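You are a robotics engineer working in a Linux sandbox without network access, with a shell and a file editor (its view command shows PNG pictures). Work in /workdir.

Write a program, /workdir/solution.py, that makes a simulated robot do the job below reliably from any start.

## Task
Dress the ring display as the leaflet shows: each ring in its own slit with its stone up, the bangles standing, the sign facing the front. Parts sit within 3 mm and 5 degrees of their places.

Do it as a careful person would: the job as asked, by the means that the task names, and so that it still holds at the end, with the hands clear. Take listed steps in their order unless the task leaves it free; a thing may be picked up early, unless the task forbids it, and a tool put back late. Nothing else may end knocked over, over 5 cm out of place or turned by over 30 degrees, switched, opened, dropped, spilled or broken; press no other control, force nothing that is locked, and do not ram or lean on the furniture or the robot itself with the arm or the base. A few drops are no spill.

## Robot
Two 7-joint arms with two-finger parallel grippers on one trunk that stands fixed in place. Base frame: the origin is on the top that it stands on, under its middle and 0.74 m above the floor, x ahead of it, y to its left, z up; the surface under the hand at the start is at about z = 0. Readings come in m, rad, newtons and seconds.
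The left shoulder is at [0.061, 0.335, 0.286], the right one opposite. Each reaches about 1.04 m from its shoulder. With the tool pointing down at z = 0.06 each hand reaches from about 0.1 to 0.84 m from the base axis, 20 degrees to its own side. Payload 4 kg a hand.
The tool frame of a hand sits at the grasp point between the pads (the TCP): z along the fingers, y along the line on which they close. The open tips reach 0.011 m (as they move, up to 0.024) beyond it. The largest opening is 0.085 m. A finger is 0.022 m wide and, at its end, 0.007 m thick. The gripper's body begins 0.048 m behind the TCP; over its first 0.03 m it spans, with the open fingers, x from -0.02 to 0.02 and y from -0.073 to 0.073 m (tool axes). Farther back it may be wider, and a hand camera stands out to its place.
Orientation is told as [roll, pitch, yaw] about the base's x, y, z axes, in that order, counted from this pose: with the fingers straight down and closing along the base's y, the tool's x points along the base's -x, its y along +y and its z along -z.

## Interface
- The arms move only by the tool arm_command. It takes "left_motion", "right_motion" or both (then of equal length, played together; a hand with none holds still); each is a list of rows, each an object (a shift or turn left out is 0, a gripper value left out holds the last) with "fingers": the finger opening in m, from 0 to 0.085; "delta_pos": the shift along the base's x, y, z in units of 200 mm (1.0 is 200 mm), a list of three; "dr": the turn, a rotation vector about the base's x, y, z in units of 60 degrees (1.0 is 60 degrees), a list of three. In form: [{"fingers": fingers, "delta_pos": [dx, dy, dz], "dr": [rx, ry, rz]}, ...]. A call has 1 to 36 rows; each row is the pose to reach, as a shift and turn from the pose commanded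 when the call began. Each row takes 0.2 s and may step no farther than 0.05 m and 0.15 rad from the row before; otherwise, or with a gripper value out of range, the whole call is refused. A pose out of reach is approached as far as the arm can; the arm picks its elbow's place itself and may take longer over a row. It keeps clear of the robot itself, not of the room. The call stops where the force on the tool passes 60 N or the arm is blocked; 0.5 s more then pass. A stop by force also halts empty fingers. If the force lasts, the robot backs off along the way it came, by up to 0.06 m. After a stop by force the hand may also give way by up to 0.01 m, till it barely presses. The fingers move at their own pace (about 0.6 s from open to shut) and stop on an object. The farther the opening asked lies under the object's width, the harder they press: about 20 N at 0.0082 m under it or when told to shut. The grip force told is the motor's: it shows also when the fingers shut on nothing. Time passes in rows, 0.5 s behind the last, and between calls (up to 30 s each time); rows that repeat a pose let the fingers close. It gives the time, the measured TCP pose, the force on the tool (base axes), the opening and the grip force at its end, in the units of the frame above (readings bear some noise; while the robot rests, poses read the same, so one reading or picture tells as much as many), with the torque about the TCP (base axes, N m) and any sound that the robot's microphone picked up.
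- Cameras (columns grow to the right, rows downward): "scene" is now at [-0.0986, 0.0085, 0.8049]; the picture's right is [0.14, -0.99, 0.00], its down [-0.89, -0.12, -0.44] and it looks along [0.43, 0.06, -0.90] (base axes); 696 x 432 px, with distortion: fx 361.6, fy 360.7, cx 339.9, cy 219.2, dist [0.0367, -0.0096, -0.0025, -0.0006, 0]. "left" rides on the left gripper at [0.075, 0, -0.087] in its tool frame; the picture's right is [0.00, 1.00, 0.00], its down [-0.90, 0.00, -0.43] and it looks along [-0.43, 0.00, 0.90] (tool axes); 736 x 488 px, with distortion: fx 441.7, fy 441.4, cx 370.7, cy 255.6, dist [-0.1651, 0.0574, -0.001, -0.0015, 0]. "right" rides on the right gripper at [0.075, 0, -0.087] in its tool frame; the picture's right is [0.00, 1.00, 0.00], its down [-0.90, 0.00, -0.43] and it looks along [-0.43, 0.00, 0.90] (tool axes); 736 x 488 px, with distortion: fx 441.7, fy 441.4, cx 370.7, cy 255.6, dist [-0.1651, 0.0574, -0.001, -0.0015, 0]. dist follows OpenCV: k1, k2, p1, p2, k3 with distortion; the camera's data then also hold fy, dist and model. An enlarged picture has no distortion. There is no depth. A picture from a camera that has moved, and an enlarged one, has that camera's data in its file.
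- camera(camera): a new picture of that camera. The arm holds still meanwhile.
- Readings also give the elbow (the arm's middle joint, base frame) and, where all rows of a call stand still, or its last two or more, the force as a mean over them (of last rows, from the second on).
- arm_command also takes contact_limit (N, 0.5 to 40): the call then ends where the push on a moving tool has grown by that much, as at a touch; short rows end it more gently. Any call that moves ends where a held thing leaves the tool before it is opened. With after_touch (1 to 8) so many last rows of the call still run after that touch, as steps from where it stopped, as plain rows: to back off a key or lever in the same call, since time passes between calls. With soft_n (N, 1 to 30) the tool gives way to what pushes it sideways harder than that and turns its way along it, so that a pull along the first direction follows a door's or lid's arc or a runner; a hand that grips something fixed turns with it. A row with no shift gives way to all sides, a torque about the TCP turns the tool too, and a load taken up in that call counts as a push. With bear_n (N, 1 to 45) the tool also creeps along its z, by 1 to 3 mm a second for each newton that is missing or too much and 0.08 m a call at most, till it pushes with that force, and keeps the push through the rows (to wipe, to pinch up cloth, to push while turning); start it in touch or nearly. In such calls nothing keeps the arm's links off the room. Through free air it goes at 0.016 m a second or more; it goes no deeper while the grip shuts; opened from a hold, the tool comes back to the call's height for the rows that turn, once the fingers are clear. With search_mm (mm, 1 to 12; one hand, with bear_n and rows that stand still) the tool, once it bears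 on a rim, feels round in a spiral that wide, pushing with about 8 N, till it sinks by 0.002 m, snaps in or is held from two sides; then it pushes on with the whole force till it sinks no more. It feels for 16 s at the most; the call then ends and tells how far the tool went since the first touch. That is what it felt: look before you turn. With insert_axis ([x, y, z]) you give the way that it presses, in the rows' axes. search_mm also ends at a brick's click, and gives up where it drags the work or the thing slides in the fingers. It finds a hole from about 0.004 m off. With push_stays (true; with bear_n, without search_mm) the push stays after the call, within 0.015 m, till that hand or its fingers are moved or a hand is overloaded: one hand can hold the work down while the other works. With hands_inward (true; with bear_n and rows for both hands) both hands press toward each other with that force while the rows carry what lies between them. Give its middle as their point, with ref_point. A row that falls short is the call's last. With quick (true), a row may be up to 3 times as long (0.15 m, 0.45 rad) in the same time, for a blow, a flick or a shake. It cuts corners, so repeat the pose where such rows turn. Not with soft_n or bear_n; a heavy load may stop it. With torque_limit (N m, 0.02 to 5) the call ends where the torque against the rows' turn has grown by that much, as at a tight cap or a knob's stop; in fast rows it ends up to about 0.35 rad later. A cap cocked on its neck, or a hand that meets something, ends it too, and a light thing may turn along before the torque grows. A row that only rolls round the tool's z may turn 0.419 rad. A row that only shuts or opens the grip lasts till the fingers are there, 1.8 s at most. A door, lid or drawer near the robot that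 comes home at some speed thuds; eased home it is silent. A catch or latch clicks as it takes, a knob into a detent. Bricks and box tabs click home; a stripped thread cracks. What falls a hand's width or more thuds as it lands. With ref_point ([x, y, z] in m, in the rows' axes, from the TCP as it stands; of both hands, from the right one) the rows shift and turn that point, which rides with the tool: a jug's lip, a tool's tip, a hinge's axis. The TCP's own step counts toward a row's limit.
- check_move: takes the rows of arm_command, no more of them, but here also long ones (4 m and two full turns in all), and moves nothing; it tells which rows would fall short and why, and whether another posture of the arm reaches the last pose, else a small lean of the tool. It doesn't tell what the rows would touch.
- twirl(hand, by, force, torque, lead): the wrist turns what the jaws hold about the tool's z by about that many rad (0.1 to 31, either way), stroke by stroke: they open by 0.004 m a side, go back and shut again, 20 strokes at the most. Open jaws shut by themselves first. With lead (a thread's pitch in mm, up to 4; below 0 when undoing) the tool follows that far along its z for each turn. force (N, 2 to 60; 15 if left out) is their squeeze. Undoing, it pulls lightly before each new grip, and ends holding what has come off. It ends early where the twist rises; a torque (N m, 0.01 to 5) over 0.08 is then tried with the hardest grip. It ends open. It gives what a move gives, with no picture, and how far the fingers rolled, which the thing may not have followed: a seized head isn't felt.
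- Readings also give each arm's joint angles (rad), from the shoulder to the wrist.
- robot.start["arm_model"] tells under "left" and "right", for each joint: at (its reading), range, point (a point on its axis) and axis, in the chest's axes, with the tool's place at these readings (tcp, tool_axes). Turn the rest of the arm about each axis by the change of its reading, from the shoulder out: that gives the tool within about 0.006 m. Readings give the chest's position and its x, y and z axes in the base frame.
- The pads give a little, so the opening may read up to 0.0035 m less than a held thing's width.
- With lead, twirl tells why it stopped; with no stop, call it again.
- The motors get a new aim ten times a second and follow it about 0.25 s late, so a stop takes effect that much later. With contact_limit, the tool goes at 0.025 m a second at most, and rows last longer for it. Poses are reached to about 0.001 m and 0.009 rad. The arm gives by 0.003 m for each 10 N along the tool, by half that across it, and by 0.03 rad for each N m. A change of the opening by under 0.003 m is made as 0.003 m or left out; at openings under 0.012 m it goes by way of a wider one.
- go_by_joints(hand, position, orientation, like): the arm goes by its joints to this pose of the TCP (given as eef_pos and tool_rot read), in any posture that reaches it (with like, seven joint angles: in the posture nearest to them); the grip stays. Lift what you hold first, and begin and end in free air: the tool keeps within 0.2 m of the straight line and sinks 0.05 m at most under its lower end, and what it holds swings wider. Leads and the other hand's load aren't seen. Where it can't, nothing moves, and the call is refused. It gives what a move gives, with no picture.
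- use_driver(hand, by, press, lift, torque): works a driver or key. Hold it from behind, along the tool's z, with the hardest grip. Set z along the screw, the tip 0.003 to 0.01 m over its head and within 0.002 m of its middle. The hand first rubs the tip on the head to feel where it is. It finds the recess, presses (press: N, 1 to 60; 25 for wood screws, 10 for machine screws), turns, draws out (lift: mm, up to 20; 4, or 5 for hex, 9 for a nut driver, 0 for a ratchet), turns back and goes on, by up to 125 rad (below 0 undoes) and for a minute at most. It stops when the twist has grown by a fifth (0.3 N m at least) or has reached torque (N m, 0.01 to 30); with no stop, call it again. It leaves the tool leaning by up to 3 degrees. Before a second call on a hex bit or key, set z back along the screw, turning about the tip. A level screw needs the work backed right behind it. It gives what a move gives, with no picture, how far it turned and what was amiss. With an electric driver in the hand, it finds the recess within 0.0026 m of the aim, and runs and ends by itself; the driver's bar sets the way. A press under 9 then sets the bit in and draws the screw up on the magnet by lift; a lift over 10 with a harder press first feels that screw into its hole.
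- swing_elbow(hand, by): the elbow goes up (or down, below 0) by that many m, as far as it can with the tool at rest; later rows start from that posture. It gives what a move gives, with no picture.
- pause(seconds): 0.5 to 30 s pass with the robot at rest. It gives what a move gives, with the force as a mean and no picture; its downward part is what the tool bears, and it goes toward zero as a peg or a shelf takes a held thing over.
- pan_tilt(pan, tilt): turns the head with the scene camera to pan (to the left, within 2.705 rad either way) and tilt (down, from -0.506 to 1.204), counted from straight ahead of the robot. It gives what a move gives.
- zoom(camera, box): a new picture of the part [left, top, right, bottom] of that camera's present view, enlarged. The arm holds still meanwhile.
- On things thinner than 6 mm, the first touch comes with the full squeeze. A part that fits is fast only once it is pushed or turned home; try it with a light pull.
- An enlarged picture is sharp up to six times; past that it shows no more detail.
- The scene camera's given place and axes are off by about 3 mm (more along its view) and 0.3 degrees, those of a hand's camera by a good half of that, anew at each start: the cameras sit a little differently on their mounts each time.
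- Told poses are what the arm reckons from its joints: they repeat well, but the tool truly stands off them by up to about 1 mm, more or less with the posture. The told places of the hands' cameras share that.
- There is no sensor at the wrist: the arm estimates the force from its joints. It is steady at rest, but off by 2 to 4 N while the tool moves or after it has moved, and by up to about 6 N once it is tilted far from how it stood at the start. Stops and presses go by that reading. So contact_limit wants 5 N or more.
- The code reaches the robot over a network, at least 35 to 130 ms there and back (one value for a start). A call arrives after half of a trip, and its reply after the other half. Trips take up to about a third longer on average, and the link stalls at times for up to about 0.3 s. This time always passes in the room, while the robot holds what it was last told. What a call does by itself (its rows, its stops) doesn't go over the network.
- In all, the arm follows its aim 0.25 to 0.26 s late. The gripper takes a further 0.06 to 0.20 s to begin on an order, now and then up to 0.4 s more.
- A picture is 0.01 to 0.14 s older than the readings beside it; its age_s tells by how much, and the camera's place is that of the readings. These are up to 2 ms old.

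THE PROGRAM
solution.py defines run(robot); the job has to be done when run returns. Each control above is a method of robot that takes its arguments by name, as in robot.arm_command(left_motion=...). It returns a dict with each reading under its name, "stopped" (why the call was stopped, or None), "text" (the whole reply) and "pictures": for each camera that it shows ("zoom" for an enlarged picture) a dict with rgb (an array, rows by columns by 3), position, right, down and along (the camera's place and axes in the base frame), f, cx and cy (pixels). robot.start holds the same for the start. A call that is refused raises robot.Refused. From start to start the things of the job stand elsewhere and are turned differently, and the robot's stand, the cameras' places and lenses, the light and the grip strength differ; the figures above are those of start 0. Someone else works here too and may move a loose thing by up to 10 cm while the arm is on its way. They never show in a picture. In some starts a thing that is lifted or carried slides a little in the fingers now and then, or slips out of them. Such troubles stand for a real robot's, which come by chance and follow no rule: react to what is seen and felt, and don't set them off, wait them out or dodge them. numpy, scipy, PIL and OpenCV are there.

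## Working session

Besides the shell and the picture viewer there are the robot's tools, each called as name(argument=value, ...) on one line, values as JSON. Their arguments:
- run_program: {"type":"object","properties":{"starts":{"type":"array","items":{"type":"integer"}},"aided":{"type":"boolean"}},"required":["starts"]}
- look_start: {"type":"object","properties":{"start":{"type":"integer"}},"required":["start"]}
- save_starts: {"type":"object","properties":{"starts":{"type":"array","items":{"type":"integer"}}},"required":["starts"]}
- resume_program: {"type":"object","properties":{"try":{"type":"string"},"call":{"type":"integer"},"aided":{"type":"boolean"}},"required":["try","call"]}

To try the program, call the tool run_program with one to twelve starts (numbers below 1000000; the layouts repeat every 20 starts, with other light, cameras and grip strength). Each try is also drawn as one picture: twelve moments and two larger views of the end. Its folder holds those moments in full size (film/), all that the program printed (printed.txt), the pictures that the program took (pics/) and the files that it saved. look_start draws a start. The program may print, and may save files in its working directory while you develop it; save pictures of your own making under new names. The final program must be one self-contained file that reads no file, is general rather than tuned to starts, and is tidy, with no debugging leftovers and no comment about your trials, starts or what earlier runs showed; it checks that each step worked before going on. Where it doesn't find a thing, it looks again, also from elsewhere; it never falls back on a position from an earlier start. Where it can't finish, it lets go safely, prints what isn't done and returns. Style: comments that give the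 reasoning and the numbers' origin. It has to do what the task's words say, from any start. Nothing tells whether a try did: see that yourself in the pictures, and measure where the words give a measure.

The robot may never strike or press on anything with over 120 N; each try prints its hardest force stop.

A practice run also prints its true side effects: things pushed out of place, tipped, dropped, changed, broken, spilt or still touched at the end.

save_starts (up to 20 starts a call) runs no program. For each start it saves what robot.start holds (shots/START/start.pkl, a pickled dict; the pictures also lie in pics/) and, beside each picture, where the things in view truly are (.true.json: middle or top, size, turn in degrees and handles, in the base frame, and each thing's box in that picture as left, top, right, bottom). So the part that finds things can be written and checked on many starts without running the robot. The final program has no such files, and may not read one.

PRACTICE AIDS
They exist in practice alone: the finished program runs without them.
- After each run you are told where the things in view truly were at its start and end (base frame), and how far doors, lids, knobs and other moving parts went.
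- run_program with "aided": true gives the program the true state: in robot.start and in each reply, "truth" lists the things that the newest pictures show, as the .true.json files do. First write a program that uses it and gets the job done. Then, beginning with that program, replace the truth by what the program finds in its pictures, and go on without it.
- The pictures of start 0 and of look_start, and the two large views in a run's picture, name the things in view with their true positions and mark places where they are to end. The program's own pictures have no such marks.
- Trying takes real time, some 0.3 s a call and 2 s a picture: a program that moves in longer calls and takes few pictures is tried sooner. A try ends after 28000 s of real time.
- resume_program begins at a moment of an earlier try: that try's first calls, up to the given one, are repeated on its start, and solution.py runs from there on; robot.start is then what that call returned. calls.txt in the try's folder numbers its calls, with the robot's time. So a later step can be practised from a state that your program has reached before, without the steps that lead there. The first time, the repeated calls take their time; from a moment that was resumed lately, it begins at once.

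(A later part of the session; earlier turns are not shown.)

```bash
cd /workdir; cat src/30_vision.py src/40_gripper.py
```

```text
# ---------------------------------------------------------------- vision

BLURS = (12, 8, 5, 3, 1.8, 1)   # px; a fit goes from coarse to fine
CLUTTER = 0.3                   # the edge support that a wrong pose gets by chance
BORDER = np.array([40, 20])     # px; straightening a barrel-shaped picture pushes its rim outward
TINT = 0.25                     # the right colour counts about as much as a clear outline


class View:
    """A picture as an ideal pinhole camera at a known pose would have taken it."""

    def __init__(self, rgb, usable, camera, focal, centre):
        self.rgb, self.usable, self.camera, self.focal = rgb, usable, camera, focal
        self.centre = np.array(centre, float)
        self.white = None   # the colour that the deck's top has for this camera
        self.fields = {}

    @classmethod
    def of(cls, picture, camera=None):
        if camera is None:
            camera = told_camera(picture)
        rgb, focal = picture["rgb"], picture["f"]
        centre = np.array([picture["cx"], picture["cy"]])
        usable = np.full(rgb.shape[:2], 255, np.uint8)
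        if "dist" in picture:
            lens = np.array([[focal, 0, centre[0]], [0, picture["fy"], centre[1]], [0, 0, 1]])
            centre = centre + BORDER
            ideal = np.array([[focal, 0, centre[0]], [0, focal, centre[1]], [0, 0, 1]])
            maps = cv2.initUndistortRectifyMap(lens, np.array(picture["dist"], float), None, ideal,
                                               tuple(rgb.shape[1::-1] + 2 * BORDER), cv2.CV_32FC1)
            rgb = cv2.remap(rgb, *maps, cv2.INTER_CUBIC, borderMode=cv2.BORDER_REPLICATE)
            usable = cv2.remap(usable, *maps, cv2.INTER_NEAREST)
        return cls(rgb, cv2.erode(usable, np.ones((5, 5)), borderValue=0), camera, focal, centre)

    @property
    def eye(self):
        return self.camera[:3, 3]

    @property
    def lens(self):
        return np.array([[self.focal, 0, self.centre[0]], [0, self.focal, self.centre[1]], [0, 0, 1]])

    def pixels(self, local):
        """Where points in the camera's own frame show."""
        return local[..., :2] / np.maximum(local[..., 2:], 1) * self.focal + self.centre

    def project(self, points):
        return self.pixels(apply(inv(self.camera), points))

    def rays(self, pixels):
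        flat = (pixels - self.centre) / self.focal
        return np.concatenate([flat, np.ones_like(flat[..., :1])], -1) @ self.camera[:3, :3].T

    def at_height(self, pixels, z):
        rays = self.rays(pixels)
        return self.eye + rays * (z - self.eye[2])[..., None] / np.minimum(rays[..., 2:], -0.05)

    def shows(self, pixels):
        return lookup(self.usable, pixels, cv2.INTER_NEAREST) > 0

    def blank(self, points, margin=3):
        """Leave out the part of the picture that a convex body covers."""
        local = apply(inv(self.camera), points)
        if local[:, 2].min() > 5:
            hull = cv2.convexHull(np.clip(self.pixels(local), -9999, 9999).astype(np.int32))
            cv2.fillConvexPoly(self.usable, hull, 0)
            cv2.polylines(self.usable, [hull], True, 0, 2 * margin)

    @cached_property
    def edgels(self):
        """Edge points, found to a part of a pixel, with their doubled direction."""
        # Logarithms make an edge in the hand's shadow count like one in the light.
        image = cv2.GaussianBlur(np.log(self.rgb.astype(np.float32) + 20), (0, 0), 0.9)
        gx, gy = (cv2.Scharr(image, -1, dx, 1 - dx, scale=1 / 32) for dx in (1, 0))
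        tensor = cv2.GaussianBlur(np.dstack([(gx * gx - gy * gy).sum(2), 2 * (gx * gy).sum(2)]), (0, 0), 0.6)
        strength = np.sqrt(cv2.magnitude(tensor[..., 0].copy(), tensor[..., 1].copy()))
        grain = max(2.5 * np.median(strength), 0.006)
        rows, columns = np.nonzero((strength > 0.6 * grain) & (self.usable > 0))
        doubled, here = unit(tensor[rows, columns]), strength[rows, columns]
        heading = np.arctan2(doubled[:, 1], doubled[:, 0]) / 2
        across = np.stack([np.cos(heading), np.sin(heading)], 1)
        where = np.stack([columns, rows], 1)
        before, after = lookup(strength, where - across), lookup(strength, where + across)
        ridge = (here > before) & (here >= after)
        offset = 0.5 * (before - after)[ridge] / (before - 2 * here + after)[ridge]
        # The soft rim of a shadow does not stand out from the slope beside it.
        beside = np.minimum(lookup(strength, where - 3 * across), lookup(strength, where + 3 * across))
        weight = 1 / (1 + (grain / np.maximum(here - beside, 1e-4)[ridge]) ** 3)
        return where[ridge] + across[ridge] * offset[:, None], doubled[ridge] * weight[:, None]

    def keeping(self, which):
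        rest = View(self.rgb, self.usable, self.camera, self.focal, self.centre)
        rest.edgels, rest.white = [values[which] for values in self.edgels], self.white
        return rest

    def edges(self, blur):
        """The edgels blurred so that a clear line peaks at 1, as a map of doubled directions."""
        if blur not in self.fields:
            self.fields[blur] = spread_edgels(*self.edgels, self.usable.shape, blur)
        return self.fields[blur]


def overhead(views, area, z, grain):
    """One view, looking straight down with `grain` mm a pixel, of the area (x0, y0, x1, y1)
    at height z, put together from views that were all taken from the same place."""
    eye = views[0].eye
    width, height = int((area[3] - area[1]) / grain), int((area[2] - area[0]) / grain)
    camera = pose(eye)
    camera[:3, :3] = np.column_stack([-Y, -X, -Z])
    whole = View(None, None, camera, (eye[2] - z) / grain, (np.array(area[:1:-1]) - eye[1::-1]) / grain)
    total, weights = np.zeros((height, width, 3), np.float32), np.zeros((height, width, 1), np.float32)
    for view in views:
        warp = view.lens @ view.camera[:3, :3].T @ camera[:3, :3] @ inv(whole.lens)
        # Each fades out toward its rim, so that unlike exposures leave no seam.
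        fade = cv2.distanceTransform(view.usable, cv2.DIST_L2, 3).clip(0, 40) ** 2
        rgb, fade = (cv2.warpPerspective(image, warp, (width, height), flags=how | cv2.WARP_INVERSE_MAP)
                     for image, how in ((view.rgb, cv2.INTER_CUBIC), (fade, cv2.INTER_LINEAR)))
        total += rgb * fade[..., None]
        weights += fade[..., None]
    whole.rgb = (total / np.maximum(weights, 1e-3)).round().astype(np.uint8)
    whole.white = views[0].white
    whole.usable = cv2.erode((weights[..., 0] > 4).astype(np.uint8), np.ones((5, 5)), borderValue=0)
    return whole


def told_camera(picture):
    camera = pose(np.array(picture["position"]) * 1000)
    axes = np.column_stack([picture[axis] for axis in ("right", "down", "along")])
    camera[:3, :3] = Rotation.from_matrix(axes).as_matrix()
    return camera


def lookup(image, pixels, how=cv2.INTER_LINEAR):
    """The image's values at an array of (column, row) positions, 0 outside."""
    flat = np.clip(pixels, -9, 30000).astype(np.float32).reshape(-1, 2)
    count = len(flat)
    grid = np.resize(flat, (count // 1024 + 1, 1024, 2))    # OpenCV limits a map's width
    values = cv2.remap(image, grid, None, how)
    return values.reshape((-1,) + image.shape[2:])[:count].reshape(pixels.shape[:-1] + image.shape[2:])


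def spread_edgels(where, doubled, shape, blur):
    height, width = shape
    image = np.zeros((height * width, 2), np.float32)
    where = np.clip(where, 0, (width - 1.01, height - 1.01))
    whole, part = where.astype(int), where % 1
    for step in itertools.product((0, 1), repeat=2):
        share = np.where(step, part, 1 - part).prod(1)
        np.add.at(image, (whole + step) @ (1, width), (doubled * share[:, None]).astype(np.float32))
    image = cv2.GaussianBlur(image.reshape(height, width, 2), (0, 0), blur) * np.float32(2.6 * blur)
    return image / np.maximum(norm(image, axis=2, keepdims=True) / np.float32(1.3), 1)


def agreement(edges, normals):
    """How well edge map values back up lines with these normals; 0 from 30 degrees off."""
    nx, ny = normals[..., 0], normals[..., 1]
    along = edges[..., 0] * (nx * nx - ny * ny) + edges[..., 1] * 2 * nx * ny
    return np.maximum(2 * along - np.hypot(edges[..., 0], edges[..., 1]), 0)


class Sighting:
    """A shape's edges as one view would show them, at each of a stack of poses."""

    def __init__(self, view, shape, poses, others=()):
        self.view, self.shape = view, shape
        eyes = apply(inv(poses), view.eye[None])
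        points, planes = shape.outline(eyes)
        # An edge that only just peeps out would borrow the support of the edge before it.
        aside = 0.09 * norm(eyes, axis=-1, keepdims=True) * planes
        self.behind = shape.hides(points, eyes + aside, own=True) | shape.hides(points, eyes - aside, own=True)
        world = apply(poses, points)
        for other in others:
            into = inv(other.pose)
            self.behind |= other.shape.hides(apply(into, world), apply(into, view.eye[None]))
        self.seen = ~self.behind & view.shows(view.project(world))

    def drawn(self, poses):
        """Each edge point's pixel, its normal in the picture, and how many px it moves along
        that normal with a shift and turn of the shape in its own frame."""
        view = self.view
        to_camera = inv(view.camera) @ poses
        points, planes = self.shape.outline(apply(inv(poses), view.eye[None]))
        local = apply(to_camera, points)
        normals = (planes @ np.swapaxes(to_camera[:, :3, :3], 1, 2))[..., :2]
        length = norm(normals, axis=-1, keepdims=True) + 1e-9
        slopes = np.concatenate([planes, np.cross(points, planes)], -1)
        slopes *= view.focal / (np.maximum(local[..., 2:], 1) * length)
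        return view.pixels(local), normals / length, slopes

    def measure(self, poses, blur):
        """Each edge point's support, the way to the edge near it in px, and its slopes."""
        pixels, normals, slopes = self.drawn(poses)
        probes = pixels + np.array([-blur, 0, blur])[:, None, None, None] * normals
        before, here, after = agreement(lookup(self.view.edges(blur), probes), normals)
        # For a blurred line the probes' centroid lies at 0.55 of the way to it.
        way = blur * (after - before) / (before + here + after + 0.05) / 0.55
        return np.minimum(here, 1) * self.seen, way, slopes


@dataclass
class Fit:
    pose: np.ndarray
    quality: float      # mean support of the edges that should show, 0 to 1
    coverage: float     # the share of the shape's edges that should show, summed over views
    variety: float      # 0 if all the support runs one way, as along some straight edge; 1 for a circle
    score: float


def fit(shape, views, guesses, shift, turn, others=(), tries=24, axes=np.eye(3), pivot=np.zeros(3)):
    """The pose of a shape that best explains the views.

    shift and turn tell how far off a guess may be at its pivot, along and about the axes.
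    Many tries start about the guesses and slide down ever less blurred edge maps. Blur
    merges neighbouring edges, so at each step the worse tries start anew near the better.
    """
    guesses = np.reshape(guesses, (-1, 4, 4))
    slack = np.concatenate([np.broadcast_to(shift, 3), np.broadcast_to(turn, 3)])
    scale = max(view.focal / norm(view.eye - guesses[0, :3, 3]) for view in views)
    reach = scale * max(slack[:3].max(), slack[3:].max() * shape.radius / 2)
    blurs = [blur for blur in BLURS if blur <= max(0.7 * reach, 3)]
    random = np.random.default_rng(0)
    poses = origins = guesses

    def strain():
        turns = rotvec(poses @ inv(origins))
        return np.hstack([((poses - origins) @ (*pivot, 1))[:, :3] @ axes, turns @ axes]) / slack

    for blur in blurs:
        which = np.arange(max(tries, len(poses))) % len(poses)
        jitter = random.normal(size=(len(which), 6)) * slack * min(0.9, 2.5 * blur / reach)
        jitter[:len(poses)] = 0
        poses = nudged(poses[which] @ pose(pivot), jitter[:, :3] @ axes.T, jitter[:, 3:] @ axes.T) @ pose(-pivot)
        origins = origins[which]
        sightings = [Sighting(view, shape, poses, others) for view in views]
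        # Neighbouring points err together: a view is worth some 40 separate ones.
        worth = 40 / len(shape.points) / (0.4 * blur) ** 2
        for _ in range(4):
            prior = np.zeros((len(poses), 6, 6))
            prior[:, :3, :3] = prior[:, 3:, 3:] = axes.T @ poses[:, :3, :3]
            prior[:, :3, 3:] = prior[:, :3, :3] @ np.cross(np.eye(3), pivot).T
            prior /= slack[:, None]
            matrix = np.swapaxes(prior, 1, 2) @ prior
            pull = -np.swapaxes(prior, 1, 2) @ strain()[..., None]
            for sighting in sightings:
                support, way, slopes = sighting.measure(poses, blur)
                weighted = np.swapaxes(slopes * (worth * support)[..., None], 1, 2)
                matrix, pull = matrix + weighted @ slopes, pull + weighted @ way[..., None]
            step = np.linalg.solve(matrix, pull)[..., 0]
            poses = poses @ pose(step[:, :3], step[:, 3:])
        supports = [sighting.measure(poses, blur)[0] for sighting in sightings]
        backed = sum(support.mean(1) for support in supports)
        shown = sum(sighting.seen.mean(1) for sighting in sightings)
        scores = backed - CLUTTER * shown - 0.003 * (strain() ** 2).sum(1)
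        # Tries that have met count once.
        order = np.argsort(-scores)
        marks = apply(poses[order], corners(shape.bounds))
        met = norm(marks[:, None] - marks, axis=3).max(2) < 0.5 * blur / scale
        order = order[~np.tril(met, -1).any(1)][:len(poses) // 2]
        poses, origins = poses[order], origins[order]
    best = order[0]
    headings = sightings[0].drawn(poses[:1])[1][0] @ (1, 1j)
    variety = 1 - abs(supports[0][best] @ headings ** 2) / (supports[0][best].sum() + 1e-6)
    return Fit(poses[0], backed[best] / max(shown[best], 0.05), shown[best], variety, scores[best])


def unexplained(view, things):
    """The view without the edgels that these things account for."""
    where, doubled = view.edgels
    tree, keep = KDTree(where), np.ones(len(where), bool)
    for thing in things:
        sighting = Sighting(view, thing.shape, thing.pose[None])
        pixels, normals, _ = (values[sighting.seen] for values in sighting.drawn(thing.pose[None]))
        pairs = KDTree(pixels).sparse_distance_matrix(tree, 15, output_type="ndarray")
        point, edgel = pairs["i"], pairs["j"]
        keep[edgel[(abs(np.sum((where[edgel] - pixels[point]) * normals[point], 1)) < 2.2)
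                   & (agreement(unit(doubled[edgel]), normals[point]) > 0.5)]] = False
    return view.keeping(keep)


def steady(view, earlier):
    """Which edgels of a view an earlier one has in the same place."""
    where, doubled = view.edgels
    return np.sum(lookup(earlier.edges(1), where) * unit(doubled), 1) > 0.12


def likeness(rgb, colour):
    """How like a colour the values are, from 0 to 1. Shade matters less than hue."""
    ratios = np.log((rgb + np.float32(5)) / np.float32(colour + 5))
    shade = ratios.mean(-1, keepdims=True)
    return np.exp(-(((ratios - 0.7 * shade) / 0.2) ** 2).sum(-1))


def match(view, shape, at, colour):
    """How well a shape at that pose has that colour. A glint may cover some of its tinted points."""
    pixels = view.project(apply(at, shape.tinted))
    values = np.sort(likeness(lookup(view.rgb, pixels), view.white * colour) * view.shows(pixels))
    return values[len(values) // 3:].mean()


def sweep(shape, view, stances, blur, colour=None):
    """Poses of a shape that an overhead view hints at, the likeliest first.

    The shape's edges slide over the view in each stance (a turn and a height). They are
    drawn anew for each tile of the view, since a thing's sides show more toward the rim.
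    """
    stride, (height, width) = max(int(0.8 * blur), 2), view.usable.shape
    scale = view.focal / view.eye[2] / stride
    size = int(view.eye[2] / 6 * scale)
    margin = size + int(3 * shape.radius * scale)
    # One map for each of twelve edge directions, an empty one for hidden points, one for colour.
    edges = view.edges(blur)[::stride, ::stride]
    maps = [np.minimum(agreement(edges, np.float32([np.cos(angle), np.sin(angle)])), 1) - np.float32(CLUTTER)
            for angle in np.arange(12) * np.pi / 12]
    maps.append(0 * maps[0])
    if colour is not None:
        maps.append(np.float32(TINT) * likeness(view.rgb[::stride, ::stride], view.white * colour))
    maps = np.pad(maps, ((0, 0), (margin, margin), (margin, margin)), constant_values=-CLUTTER)
    windows = sliding_window_view(maps, (size, size), (1, 2))

    def slid(which, pixels):
        places = np.clip(np.round(pixels / stride).astype(int) + margin - size // 2, 0,
                         np.array(windows.shape[2:0:-1]) - 1)
        return np.array([windows[one, at[:, 1], at[:, 0]].mean(0) for one, at in zip(which, places)])

    hints = []
    for corner in itertools.product(range(0, width // stride, size), range(0, height // stride, size)):
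        poses = stances.copy()
        poses[:, :3, 3] = view.at_height((np.array(corner) + size // 2) * stride, stances[:, 2, 3])
        sighting = Sighting(view, shape, poses)
        pixels, normals, _ = sighting.drawn(poses)
        directions = np.round(np.arctan2(normals[..., 1], normals[..., 0]) * 12 / np.pi).astype(int) % 12
        scores = slid(np.where(sighting.behind, 12, directions), pixels)
        if colour is not None:
            scores += slid([13] * len(poses), view.project(apply(poses, shape.tinted)))
        best = scores.max(0)
        for row, column in np.argwhere((best == cv2.dilate(best, np.ones((9, 9)))) & (best > 0)):
            hint = stances[scores[:, row, column].argmax()].copy()
            hint[:3, 3] = view.at_height((np.array(corner) + (column, row)) * stride, hint[2, 3])
            hints.append((best[row, column], hint))
    return [hint for _, hint in sorted(hints, key=lambda scored: -scored[0])]


# ---------------------------------------------------------------- gripper

OPEN = 85
DOWN = pose(turn=np.pi * Y)     # fingers down, closing along y, the camera toward the robot

# Tool frame: the body, its flange, the cable plug, the two cameras and the wrist.
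HAND_BOXES = np.array([box(20, 42, (-95, -48)), box(36, 36, (-355, -95)), box((-60, -35), 16, (-125, -80)),
                       box((55, 98), 19, (-117, -78)), box((35, 78), 47, (-165, -130))])


def tip(gap):
    """How far the fingertips reach beyond the TCP: they swing on links 57.5 long."""
    return np.sqrt(57.5 ** 2 - (gap / 2 - 5.7) ** 2) - 33


def mirrored(boxes):
    return np.array(list(boxes) + [np.sort(a_box * (1, -1, 1), axis=0) for a_box in boxes])


def finger_boxes(gap):
    """Both fingers: the pad, its backing, and the links, which widen toward the body."""
    y, z = gap / 2, tip(gap)
    return mirrored([box(11, (y, y + 7.4), (z - 38, z)),
                     box(8, (y + 7, y + 13.5), (z - 42, z - 6)),
                     box(14, (y, y + 22), (z - 50, z - 34)),
                     box(15, (y, y + 33), (z - 62, z - 42)),
                     box(17, (y, y + 45 - gap / 6), (z - 75, z - 54)),
                     box(20, (12, 66 + gap / 12), (-85, -48 - gap / 20))])


def hand_boxes(gap):
    return np.vstack([finger_boxes(gap), HAND_BOXES])


def finger_hulls(gap):
    """Points whose convex hulls cover the fingers. The pads' tips are rounded, radius 4.5."""
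    boxes = finger_boxes(gap)
    pads = boxes[:, 1, 2] == tip(gap)
    return [corners(a_box) for a_box in boxes[~pads]] + [
        np.vstack([corners(pad + [(inset, 0, 0), (-inset, 0, -back)]) for inset, back in ((0, 4), (1.2, 1.2), (4, 0))])
        for pad in boxes[pads]]


def finger_outline(gap):
    """The edges of the pads that stand against the background in the hand's own camera."""
    inner, outer, end, edges = gap / 2 - 0.15, gap / 2 + 6.5, tip(gap), []
    for side in (1, -1):
        # The tip's corner is rounded.
        right, left = sorted((side * (inner + 1.3), side * (outer - 1)))
        edges += [line((6.5, right, end - 4.5), (6.5, left, end - 4.5), 0.5, 4.5),
                  line((11, side * outer, end - 12), (11, side * outer, end - 4), 2),
                  line((-10.6, side * inner, end - 30), (-10.6, side * inner, end - 5), 2),
                  line((-7, side * inner, end), (7, side * inner, end), 1.5)]
    return Shape(edges, finger_boxes(gap), opaque=())
```

```bash
cd /workdir; cat src/50_arm.py src/60_parts.py
```

```text
# ---------------------------------------------------------------- arms

# From the robot's arm model: the two long links, and the wrist's place in the tool frame.
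UPPER_ARM, FOREARM, WRIST = 420.8, 314.3, np.array([0, 0, -309.5])
# The elbow's limits keep the wrist between 245 and 735 from the shoulder.
NEAREST, FARTHEST = 255, 718
WRIST_BEND = 2.04
HUB = (330, 0)      # well within the reach of both arms


class Arm:
    def __init__(self, robot, side):
        self.robot, self.side = robot, side
        self.shoulder = np.array([60., 330 if side == "left" else -330, 286])
        self.bias = np.zeros(3)     # brings this arm's readings into agreement with the stand's pose
        self.parked = False
        self.white = None           # the deck's colour in this hand's camera, once that is calibrated
        self.load = self.hold = None    # the part in the fingers, and its pose in the tool frame
        self.shut_at = 0            # the opening at which they took it
        self.failed = []            # tool poses that did not work out
        self.read(robot.start)
        self.aim = self.pose        # the commanded pose, from which rows are counted
        self.mount = inv(self.pose) @ told_camera(robot.start["pictures"][side])

    def read(self, reply):
        turn = Rotation.from_euler("xyz", reply[self.side + "_tool_rot"]).as_rotvec()
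        self.pose = pose(np.array(reply[self.side + "_eef_pos"]) * 1000 + self.bias, turn) @ DOWN
        self.gap = reply[self.side + "_finger_gap"] * 1000
        self.force = np.array(reply[self.side + "_wrist_force"])
        self.twist = np.pi - np.sign(self.shoulder[1]) * reply[self.side + "_joint angles"][6]
        if self.load:
            self.load.pose = self.pose @ self.hold

    def shift(self, by):
        """Take the tool to stand elsewhere than its readings say."""
        self.bias, self.pose, self.aim = self.bias + by, nudged(self.pose, by), nudged(self.aim, by)

    def body(self, tools):
        """The boxes of the hand and its load at each of the tool poses."""
        parts = [placed_boxes(tools @ self.hold, self.load.shape.solids)] if self.load else []
        return np.concatenate([placed_boxes(tools, hand_boxes(self.gap))] + parts, axis=-3)

    def rows(self, poses):
        rows, last = [], np.zeros(3)
        for shift, turn in zip((poses - self.aim)[:, :3, 3], rotvec(poses @ inv(self.aim))):
            # A turn has to count on past half a circle, not jump to the other sense.
            last = min(turn, turn - 2 * np.pi * unit(turn), key=lambda option: norm(option - last))
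            rows.append({"delta_pos": (shift / 200).tolist(), "dr": (last / (60 * DEG)).tolist()})
        return rows

    def command(self, rows, **options):
        try:
            reply = self.robot.arm_command(**{self.side + "_motion": rows}, **options)
        except self.robot.Refused as refusal:
            raise Trouble(f"the {self.side} arm refused: {refusal}") from None
        self.read(reply)
        return reply["stopped"]

    def follow(self, poses, touch=None):
        """Pass through the poses. Returns whether a touch of that many N ended it early."""
        options = {"contact_limit": touch} if touch else {}
        self.parked = False
        while len(poses):
            leg, poses = poses[:36], poses[36:]
            stopped = self.command(self.rows(leg), **options)
            touched = bool(stopped) and "as much as was asked" in stopped
            distance, angle = apart(leg[-1], self.pose)
            lost = touched or stopped or distance > (4 if touch else 2.5) or angle > 2 * DEG
            if touched:
                # The commanded pose stays on the line, as far along as the tool got.
                way = between(self.aim, leg[-1], 0.1)
                self.aim = way[apart(way, self.pose)[0].argmin()]
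            elif lost:
                self.aim = self.pose
            else:
                # The tool scatters about the commanded pose, so a reading corrects that only in part.
                share = 0 if touch else 0.25
                self.aim = nudged(leg[-1], share * (self.pose - leg[-1])[:3, 3], share * rotvec(self.pose @ inv(leg[-1])))
            if self.load and (self.gap < self.shut_at / 2 or stopped and "left the tool" in stopped):
                part, self.load = self.load, None
                part.lose()
                raise Trouble(f"the {part.name} slipped out of the fingers")
            if touched:
                return True
            if lost:
                self.failed.append(leg[-1])
                raise Trouble(f"the {self.side} arm stopped short: {stopped or 'out of reach'}")
        return False

    def go(self, goal, step=45, touch=None):
        return self.follow(between(self.aim, goal, step), touch)

    def fingers(self, gap):
        self.command([{"fingers": float(np.clip(gap, 0, OPEN)) / 1000}])

    def picture(self):
        # The arm creeps on by some tenths of a mm after a move.
        self.read(self.robot.pause(seconds=0.5))
        return self.robot.camera(camera=self.side)["pictures"][self.side]

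    def view(self, picture, fingers=False):
        view = View.of(picture, self.pose @ self.mount)
        view.white = self.white
        if not fingers:
            for hull in finger_hulls(self.gap):
                view.blank(apply(self.pose, hull), 1)
        return view

    def look(self):
        return self.view(self.picture())

    def calibrate(self, picture):
        """Correct the camera's place on the tool by where the open fingers show. That puts
        its error near zero just where it matters, between the fingertips."""
        found = fit(finger_outline(self.gap), [self.view(picture, True)], self.pose, 2.5, 0.01 * DEG, tries=60)
        if found.quality > 0.55:
            self.mount = inv(found.pose) @ self.pose @ self.mount
        return found.quality > 0.55

    def posture(self, tools):
        """For tool poses, with the elbow up: the room left to the reach's limits in mm, and
        the last joint's angle, which cannot pass through 0."""
        out = tools[:, :3, :3] @ WRIST + tools[:, :3, 3] - self.shoulder
        span = norm(out, axis=1, keepdims=True)
        ahead = (span ** 2 + UPPER_ARM ** 2 - FOREARM ** 2) / (2 * span)
        up = unit(Z - unit(out) * unit(out)[:, 2:])
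        elbow = ahead * unit(out) + np.sqrt(np.maximum(UPPER_ARM ** 2 - ahead ** 2, 0)) * up
        hinge = np.cross(out - elbow, tools[:, :3, 2])
        bend = angle_between(out - elbow, tools[:, :3, 2])
        room = np.min([span[:, 0] - NEAREST, FARTHEST - span[:, 0], 200 * (WRIST_BEND - bend)], 0)
        twist = np.arctan2(-np.sum(hinge * tools[:, :3, 0], 1), np.sum(hinge * tools[:, :3, 1], 1))
        return room, twist % (2 * np.pi)

    def effort(self, tools):
        """What speaks against tool poses: nearness to the arm's limits, and earlier failures.
        The arm moves its elbow as it likes, which shifts the last joint by up to 0.35 rad."""
        room, twist = self.posture(tools)
        ease = np.minimum(room, 100 * (np.pi - abs(twist - np.pi) - 0.35))
        cost = np.where(ease > 0, np.maximum(50 - ease, 0) / 8 + 0.3 * abs(twist - np.pi), np.inf)
        for failure in self.failed:
            distance, angle = apart(failure, tools)
            cost += 5 * np.exp(-(distance / 50) ** 2 - (angle / (25 * DEG)) ** 2)
        return cost

    def pulled_into_reach(self, tools):
        """A path's poses, shifted level so that the wrist is neither too near nor too far."""
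        out = tools[:, :3, :3] @ WRIST + tools[:, :3, 3] - self.shoulder
        radius, span = norm(out[:, :2], axis=1), norm(out, axis=1)
        near, far = (np.sqrt(np.maximum(limit ** 2 - out[:, 2] ** 2, 0))
                     for limit in (min(NEAREST, *span[[0, -1]]), max(FARTHEST, *span[[0, -1]])))
        # Close over the shoulder the first joint would have to whip round.
        wanted = np.clip(radius, np.maximum(near, min(215, *radius[[0, -1]])), far)
        return nudged(tools, out * (1, 1, 0) * (wanted / radius - 1)[:, None])

    def path(self, stops, goal):
        """Poses through the stops (x, y, z and the share of the turn made by then), turning
        to the goal the way round that the last joint allows."""
        leans = [swing(-Z, end[:3, 2]) for end in (self.aim, goal)]
        yaws = [rotvec(pose(turn=-lean) @ end @ DOWN)[2] for lean, end in zip(leans, (self.aim, goal))]

        def poses_for(yaw):
            angle = abs(yaw) + norm(leans[1] - leans[0])
            legs = [np.linspace(a, b, int(max(norm(b[:3] - a[:3]) / 14, angle * (b - a)[3] / 0.06)) + 1, False)
                    for a, b in zip(stops, stops[1:])]
            places, share = np.split(np.vstack(legs + [stops[-1]]), [3], axis=1)
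            return self.pulled_into_reach(pose(places, leans[0] + share * (leans[1] - leans[0]))
                                          @ pose(turn=Z * (yaws[0] + share * yaw)) @ DOWN)

        short = (yaws[1] - yaws[0] + np.pi) % (2 * np.pi) - np.pi
        twist = np.unwrap(self.posture(poses_for(short))[1])
        twist += 2 * np.pi * round((self.twist - twist[0]) / (2 * np.pi))
        return poses_for(short - 2 * np.pi * np.floor(twist[-1] / (2 * np.pi)))[1:]

    def route(self, goal, obstacles):
        """The lowest way to the goal that keeps the hand and its load clear of the obstacles:
        straight, else over them, else by way of the hub, where there is room to turn."""
        ends = np.array([self.aim, goal])
        clear_ends = clearance(self.body(ends), obstacles, 13)
        start, end = ends[:, :3, 3]
        for lift, detour in sorted(itertools.product((0, 15, 30, 50, 75, 110, 160, 230), (False, True)),
                                   key=lambda way: way[0] + 70 * way[1]):
            first, last = np.maximum((start[2], end[2]), min(start[2], end[2]) + lift)
            middle = [(*HUB, first, 0), (*HUB, last, 1)] if detour else []
            poses = self.path(np.array([(*start, 0), (*start[:2], first, 0), *middle,
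                                        (*end[:2], last, 1), (*end, 1)]), goal)
            # The hand may start and end close to things, but must gain room as it leaves them.
            from_ends = norm(poses[:, None, :2, 3] - ends[:, :2, 3], axis=2)
            wanted = np.minimum((clear_ends - 1 + 0.1 * from_ends).min(1), 12)
            if (clearance(self.body(poses), obstacles, 13) >= wanted).all():
                poses = thinned(self.aim, poses)
                if self.reaches(poses):
                    return poses
        return None

    def reaches(self, poses):
        """Whether the robot itself expects to get through the poses."""
        picked = poses[np.linspace(0, len(poses) - 1, min(len(poses), 36)).round().astype(int)]
        reply = self.robot.check_move(**{self.side + "_motion": self.rows(picked)})
        return "fall short" not in reply["text"]


def thinned(start, poses):
    """As few of the poses as the limits of a row allow. The arm cuts corners, so these come twice."""
    kept, skipped = [start], []
    for one, following in zip(poses, poses[1:]):
        skipped.append(one[:3, 3])
        distance, angle = apart(kept[-1], following)
        heading = unit((following - kept[-1])[:3, 3])
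        aside = norm(np.cross(np.array(skipped) - kept[-1][:3, 3], heading), axis=1).max()
        if distance > 45 or angle > 0.13 or aside > 2:
            corner = angle_between((one - kept[-1])[:3, 3], (following - one)[:3, 3]) > 45 * DEG
            kept.extend(list(between(kept[-1], one)) + [one] * int(corner))
            skipped = []
    return np.array(kept[1:] + list(between(kept[-1], poses[-1])))


# ---------------------------------------------------------------- parts and their places

@dataclass(eq=False)
class Grip:
    tool: np.ndarray        # the tool's pose in the part's frame, with the fingers shut on it
    width: float
    cost: float = 0
    flat: bool = False      # the part lies so flat that the fingertips first feel for the ground

    def turned(self, turn, about=np.zeros(3), cost=0):
        return replace(self, tool=pose(about, turn) @ pose(-about) @ self.tool, cost=self.cost + cost)


def pinches(point, closing, down, width, depth, cost=0, leans=(0,), flat=False):
    """Grips at a point, with the camera on either side. The fingers reach `depth` past the
    point; where they lean about the closing line, their leading corner does."""
    grips = []
    for lean, side in itertools.product(np.array(leans) * DEG, (1, -1)):
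        tool = pose(point)
        tool[:3, :3] = np.column_stack([side * np.cross(closing, down), side * closing, down])
        inset = (depth - 11 * abs(np.sin(lean))) / np.cos(lean)
        grips.append(Grip(tool @ pose(turn=lean * Y) @ pose((inset - tip(width)) * Z), width, cost, flat))
    return grips


def all_round(grips, count):
    """The grips repeated about the part's x."""
    return [grip.turned(angle * X) for angle in np.linspace(0, 2 * np.pi, count, endpoint=False) for grip in grips]


def stances(turns, count, height, span=2 * np.pi):
    """Each of the turns at `count` headings."""
    headings = pose(height * Z, np.linspace(0, span, count, endpoint=False)[:, None] * Z)
    return (headings[:, None] @ pose(turn=turns).reshape(-1, 4, 4)).reshape(-1, 4, 4)


@dataclass(eq=False)
class Kind:
    shape: Shape
    grips: list
    stances: np.ndarray     # how it may be found lying about
    rests: np.ndarray       # how it lies at rest, on ground at z = 0
    least: float            # the least quality of a true fit
    play: tuple = (0.8, 0.8, 0.15, 0.15, 0.15, 1)     # mm and degrees by which it varies in its seat
    rolls: tuple = (0,)     # degrees by which it may have rolled over in its seat
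    blur: float = 5         # px for the search: about a tenth of its size
    homes: list = field(default_factory=list)       # its slots in the holders, on the stand
    sunk: float = 0         # how deep it stands in these
    turns: np.ndarray = field(default_factory=lambda: pose(turn=[0 * Z, np.pi * Z]))    # that leave it alike


LEANS = (-36, -24, -12, 0, 12, 24, 36)


def box_kind(shape, least, grips):
    """Such parts lie level, or tilted across the board's edge."""
    half = -shape.bounds[0, 2]
    grips = grips + [grip.turned(np.pi * Z) for grip in grips if grip.cost]
    return Kind(shape, grips, stances(np.array([-13, 0, 13])[:, None] * DEG * X, 30, half + 7, np.pi),
                stances(0 * Z, 4, half, np.pi), least)


def ring_kind(shape, head, width):
    """A ring goes into its slit held by the head; the fingertips must end above the band's
    shoulders. Held near the camera's side of the fingers, it shows most of its band."""
    def on_head(closing, cost):
        return [Grip(grip.tool @ pose(aside * X), width, cost + abs(aside + 5) / 4 + abs(lean) / 12)
                for lean in LEANS for aside in (-5, 0, 7)
                for grip in pinches((head - 3.3) * Z, closing, -Z, width, 11 * abs(np.sin(lean * DEG)), leans=[lean])]

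    grips = on_head(Y, 0) + on_head(X, 5)
    grips += [grip.turned(roll * DEG * X, head * Z, 3) for grip in grips if grip.cost < 1.5 for roll in (-10, 10)]
    # A lying ring rests on its head and the far side of its band.
    slope = (width / 2 - 1.8) / (head + 10.3)
    lying = pose((1.55 + 10.3 * slope) * Z, (np.pi / 2 - slope) * Y)
    ahead, _, up = lying[:3, :3]
    flats = [Grip(grip.tool @ pose(aside * X), width, cost + abs(aside) / 4, True)
             for middle, closing, width, cost in ((-5 * ahead, Y, 20.6, 0), (3.2 * ahead, ahead, 27, 3))
             for grip in pinches(middle, closing, -up, width, 0) for aside in ((-7, 0, 7) if cost else (0,))]
    flats += [grip.turned(up * angle * DEG, 0 * Z, abs(angle) / 15) for grip in flats[:2] for angle in (-40, -20, 20, 40)]
    grips += flats + [grip.turned(np.pi * Z) for grip in flats]
    tilts = np.array([80, 55, 30])[:, None] * DEG * Y
    return Kind(shape, grips, np.vstack([stances(tilts, 24, 13), stances(0 * Z, 8, 25, np.pi)]),
                stances(0 * Z, 8, 0) @ lying, 0.22, (0.3, 0.3, 0.25, 8, 2, 1.5), (0, -22, 22, -46, 46, -70, 70),
                1.8, [holder + (x, 0, 1.5) for holder in RING_HOLDERS for x in HOLDER_SLITS], 9)


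FRAMES = box_kind(FRAME, 0.42,
                  [grip for x in (0, 15, 30) for grip in pinches((x, 0, 9.1), Y, -Z, 44.7, 10, x / 12, LEANS)]
                  + [grip for x in (0, 25) for grip in pinches((x, 21.3, 9.1), Y, -Z, 2.1, 10, 6 + x / 12, LEANS)]
                  + pinches((47.85, 0, 9.1), X, -Z, 2.1, 10, 7, LEANS[1:-1]))
PADS = box_kind(PAD, 0.52, [grip for x in (0, 15, 30) for grip in pinches((x, 0, 9), Y, -Z, 39, 7, x / 10, LEANS)])
BLOCKS = box_kind(BLOCK, 0.5,
                  [grip for x in (0, 12, 22) for grip in pinches((x, 0, 13), Y, -Z, 58, 14, x / 8, LEANS)]
                  + [grip for y in (0, 15) for grip in pinches((0, y, 13), X, -Z, 70, 14, 1 + y / 8, LEANS)])
RINGS, PEARL_RINGS = ring_kind(RING, 13.3, 12.4), ring_kind(PEARL_RING, 13.9, 10)
BANGLES = Kind(BANGLE,
               all_round(pinches(30.7 * Z, X, -Z, 6, 14), 24)
               + all_round([grip for down in (X, -X) for grip in pinches(-4 * Z, Y, down, 61.4, 0, flat=True)
                            + pinches(-29.7 * Z, Z, down, 2, 0, 3, flat=True)], 12),
               np.vstack([stances(np.pi / 2 * Y, 1, 10), stances([72 * DEG * Y, 55 * DEG * Y, 0 * Y], 12, 22)]),
               stances(np.pi / 2 * Y, 1, 3), 0.35, (0.4, 0.4, 0.3, 1, 2, 1.5), blur=3,
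               homes=[BANGLE_HOLDER + (x, 0, 20.3) for x in HOLDER_SLOTS], sunk=13,
               turns=(pose(turn=[0 * Z, np.pi * Z])[:, None]
                      @ pose(turn=np.arange(0, 360, 12)[:, None] * DEG * X)).reshape(-1, 4, 4))
FACE_UP_OR_DOWN = [np.pi / 2 * Y, -np.pi / 2 * Y]
SIGNS = Kind(SIGN,
             [grip for y in (-15, 0, 15) for grip in pinches((0, y, 37.5), X, -Z, 3, 18, abs(y) / 8, LEANS[1:-1])]
             + [grip for down in (X, -X) for grip in pinches(-5 * Z, Y, down, 70, 0, flat=True)
                + pinches(0 * Z, Z, down, 75, 0, 3, flat=True)],
             stances(FACE_UP_OR_DOWN + [72 * DEG * Y, -72 * DEG * Y], 36, 12), stances(FACE_UP_OR_DOWN, 8, 1.5),
             0.42, (0.4, 0.6, 0.2, 0.2, 3, 0.5), blur=3, homes=[SIGN_HOLDER + (0, 0, 22.5)], sunk=10,
             turns=np.eye(4)[None])

# Red, green and blue of the stones and the other parts, as shares of those of the deck's top.
COLOURS = {"orange": (0.93, 0.59, 0.33), "red": (0.84, 0.35, 0.39), "pink": (0.91, 0.53, 0.78),
           "pearl": (1.11, 1.2, 1.44), "black": (0.38, 0.33, 0.36), "purple": (0.63, 0.4, 0.99),
           "green": (0.39, 0.72, 0.5), "blue": (0.38, 0.44, 0.96),
           "gold": (0.87, 0.79, 0.66), "silver": (0.83, 0.82, 0.86),
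           "frame": (0.78, 0.82, 0.92), "pad": (0.79, 0.81, 0.89), "block": (0.97, 0.9, 1.01), "sign": (0.9, 0.85, 0.96)}


@dataclass(eq=False)
class Thing:
    name: str
    shape: Shape
    pose: np.ndarray = None     # None while it is not known

    def solids(self):
        return placed_boxes(self.pose, self.shape.solids)


@dataclass(eq=False)
class Place:
    host: Thing
    offset: np.ndarray          # the part's pose in the host's frame
    depth: float = 0            # how far it goes in below the rim
    drop: float = 0             # how far above its seat the fingers have to let it go
    cost: float = 0

    @property
    def pose(self):
        return self.host.pose @ self.offset


class Part(Thing):
    def __init__(self, name, kind, place):
        super().__init__(name, kind.shape)
        self.kind, self.place = kind, place
        self.colour, self.sort = COLOURS[name.split()[0]], name.split()[-1]
        self.done = False       # whether a hand's camera has seen it sit in its place
        self.tries = 0          # how often it has been taken up, or has given trouble
        self.last = None        # where it was before it was lost
        self.missed = []        # where a hand's camera has looked for it in vain

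    def match(self, view, at):
        return match(view, self.shape, at, self.colour)

    def plausible(self, found, views):
        """Whether a fit is of this part rather than of clutter."""
        return (found.quality > self.kind.least and found.coverage > 0.15 and found.variety > 0.15
                and max(self.match(view, found.pose) for view in views) > 0.25)

    def lose(self):
        if self.pose is not None:
            self.last, self.pose, self.done = self.pose, None, False

    def alike(self, at):
        """That one of the poses which look the same as `at` that is nearest to its own."""
        poses = at @ self.kind.turns
        nearest = poses[apart(poses, self.pose)[1].argmin()]
        if self.kind is BANGLES:
            nearest = nearest @ pose(turn=rotvec(inv(nearest) @ self.pose) * X)
        return nearest

    def seated(self, seat):
        """The poses in which it may stand in a seat."""
        return (seat if self.pose is None else self.alike(seat)) @ pose(turn=np.outer(self.kind.rolls, DEG * X))

    def sits(self):
        """Whether it is within the task's 3 mm and 5 degrees of its place, less the cameras' error.
        A ring settles in its slit rolled by up to 4.3 degrees, so tilt has little margin."""
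        if self.place.host.pose is None:
            return False
        seat = self.alike(self.place.pose)
        shift, turn = (self.pose - seat)[:3, 3], rotvec(self.pose @ inv(seat))
        return (norm(shift) < 2.6 and abs(shift[2]) < 1.5 and abs(turn[2]) < 3 * DEG
                and norm(turn[:2]) < min(4.7 + 0.15 * self.tries, 5.4) * DEG)


def leaflet_steps(stand):
    """The parts with their places, in the leaflet's order. Its rows run from front to back."""
    frames = [Part("frame", FRAMES, Place(stand, pose((*recess.mean(0)[:2], 4.5)), 5)) for recess in FRAME_RECESSES]
    pads = [Part("pad", PADS, Place(frame, pose(3.5 * Z), 14.6, 4.5)) for frame in frames]
    rows = ("orange", "red", "pink", "pearl"), ("black", "purple", "green", "blue")
    rings = [Part(stone + " ring", PEARL_RINGS if stone == "pearl" else RINGS, Place(pad, pose((x, 0, 10)), 9.3, 0.8))
             for pad, row in zip(pads, rows) for stone, x in zip(row, SLITS)]
    block = Part("block", BLOCKS, Place(stand, pose((*BLOCK_RECESS.mean(0)[:2], 8)), 5))
    bangles = [Part(metal + " bangle", BANGLES, Place(block, pose((x, 0, 31.3)), 12.4))
               for metal, x in zip(("gold", "silver"), BANGLE_SLOTS)]
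    sign = Part("sign", SIGNS, Place(stand, pose(SOCKET + 38.5 * Z), 10))
    return frames + pads + rings + [block] + bangles + [sign]
```

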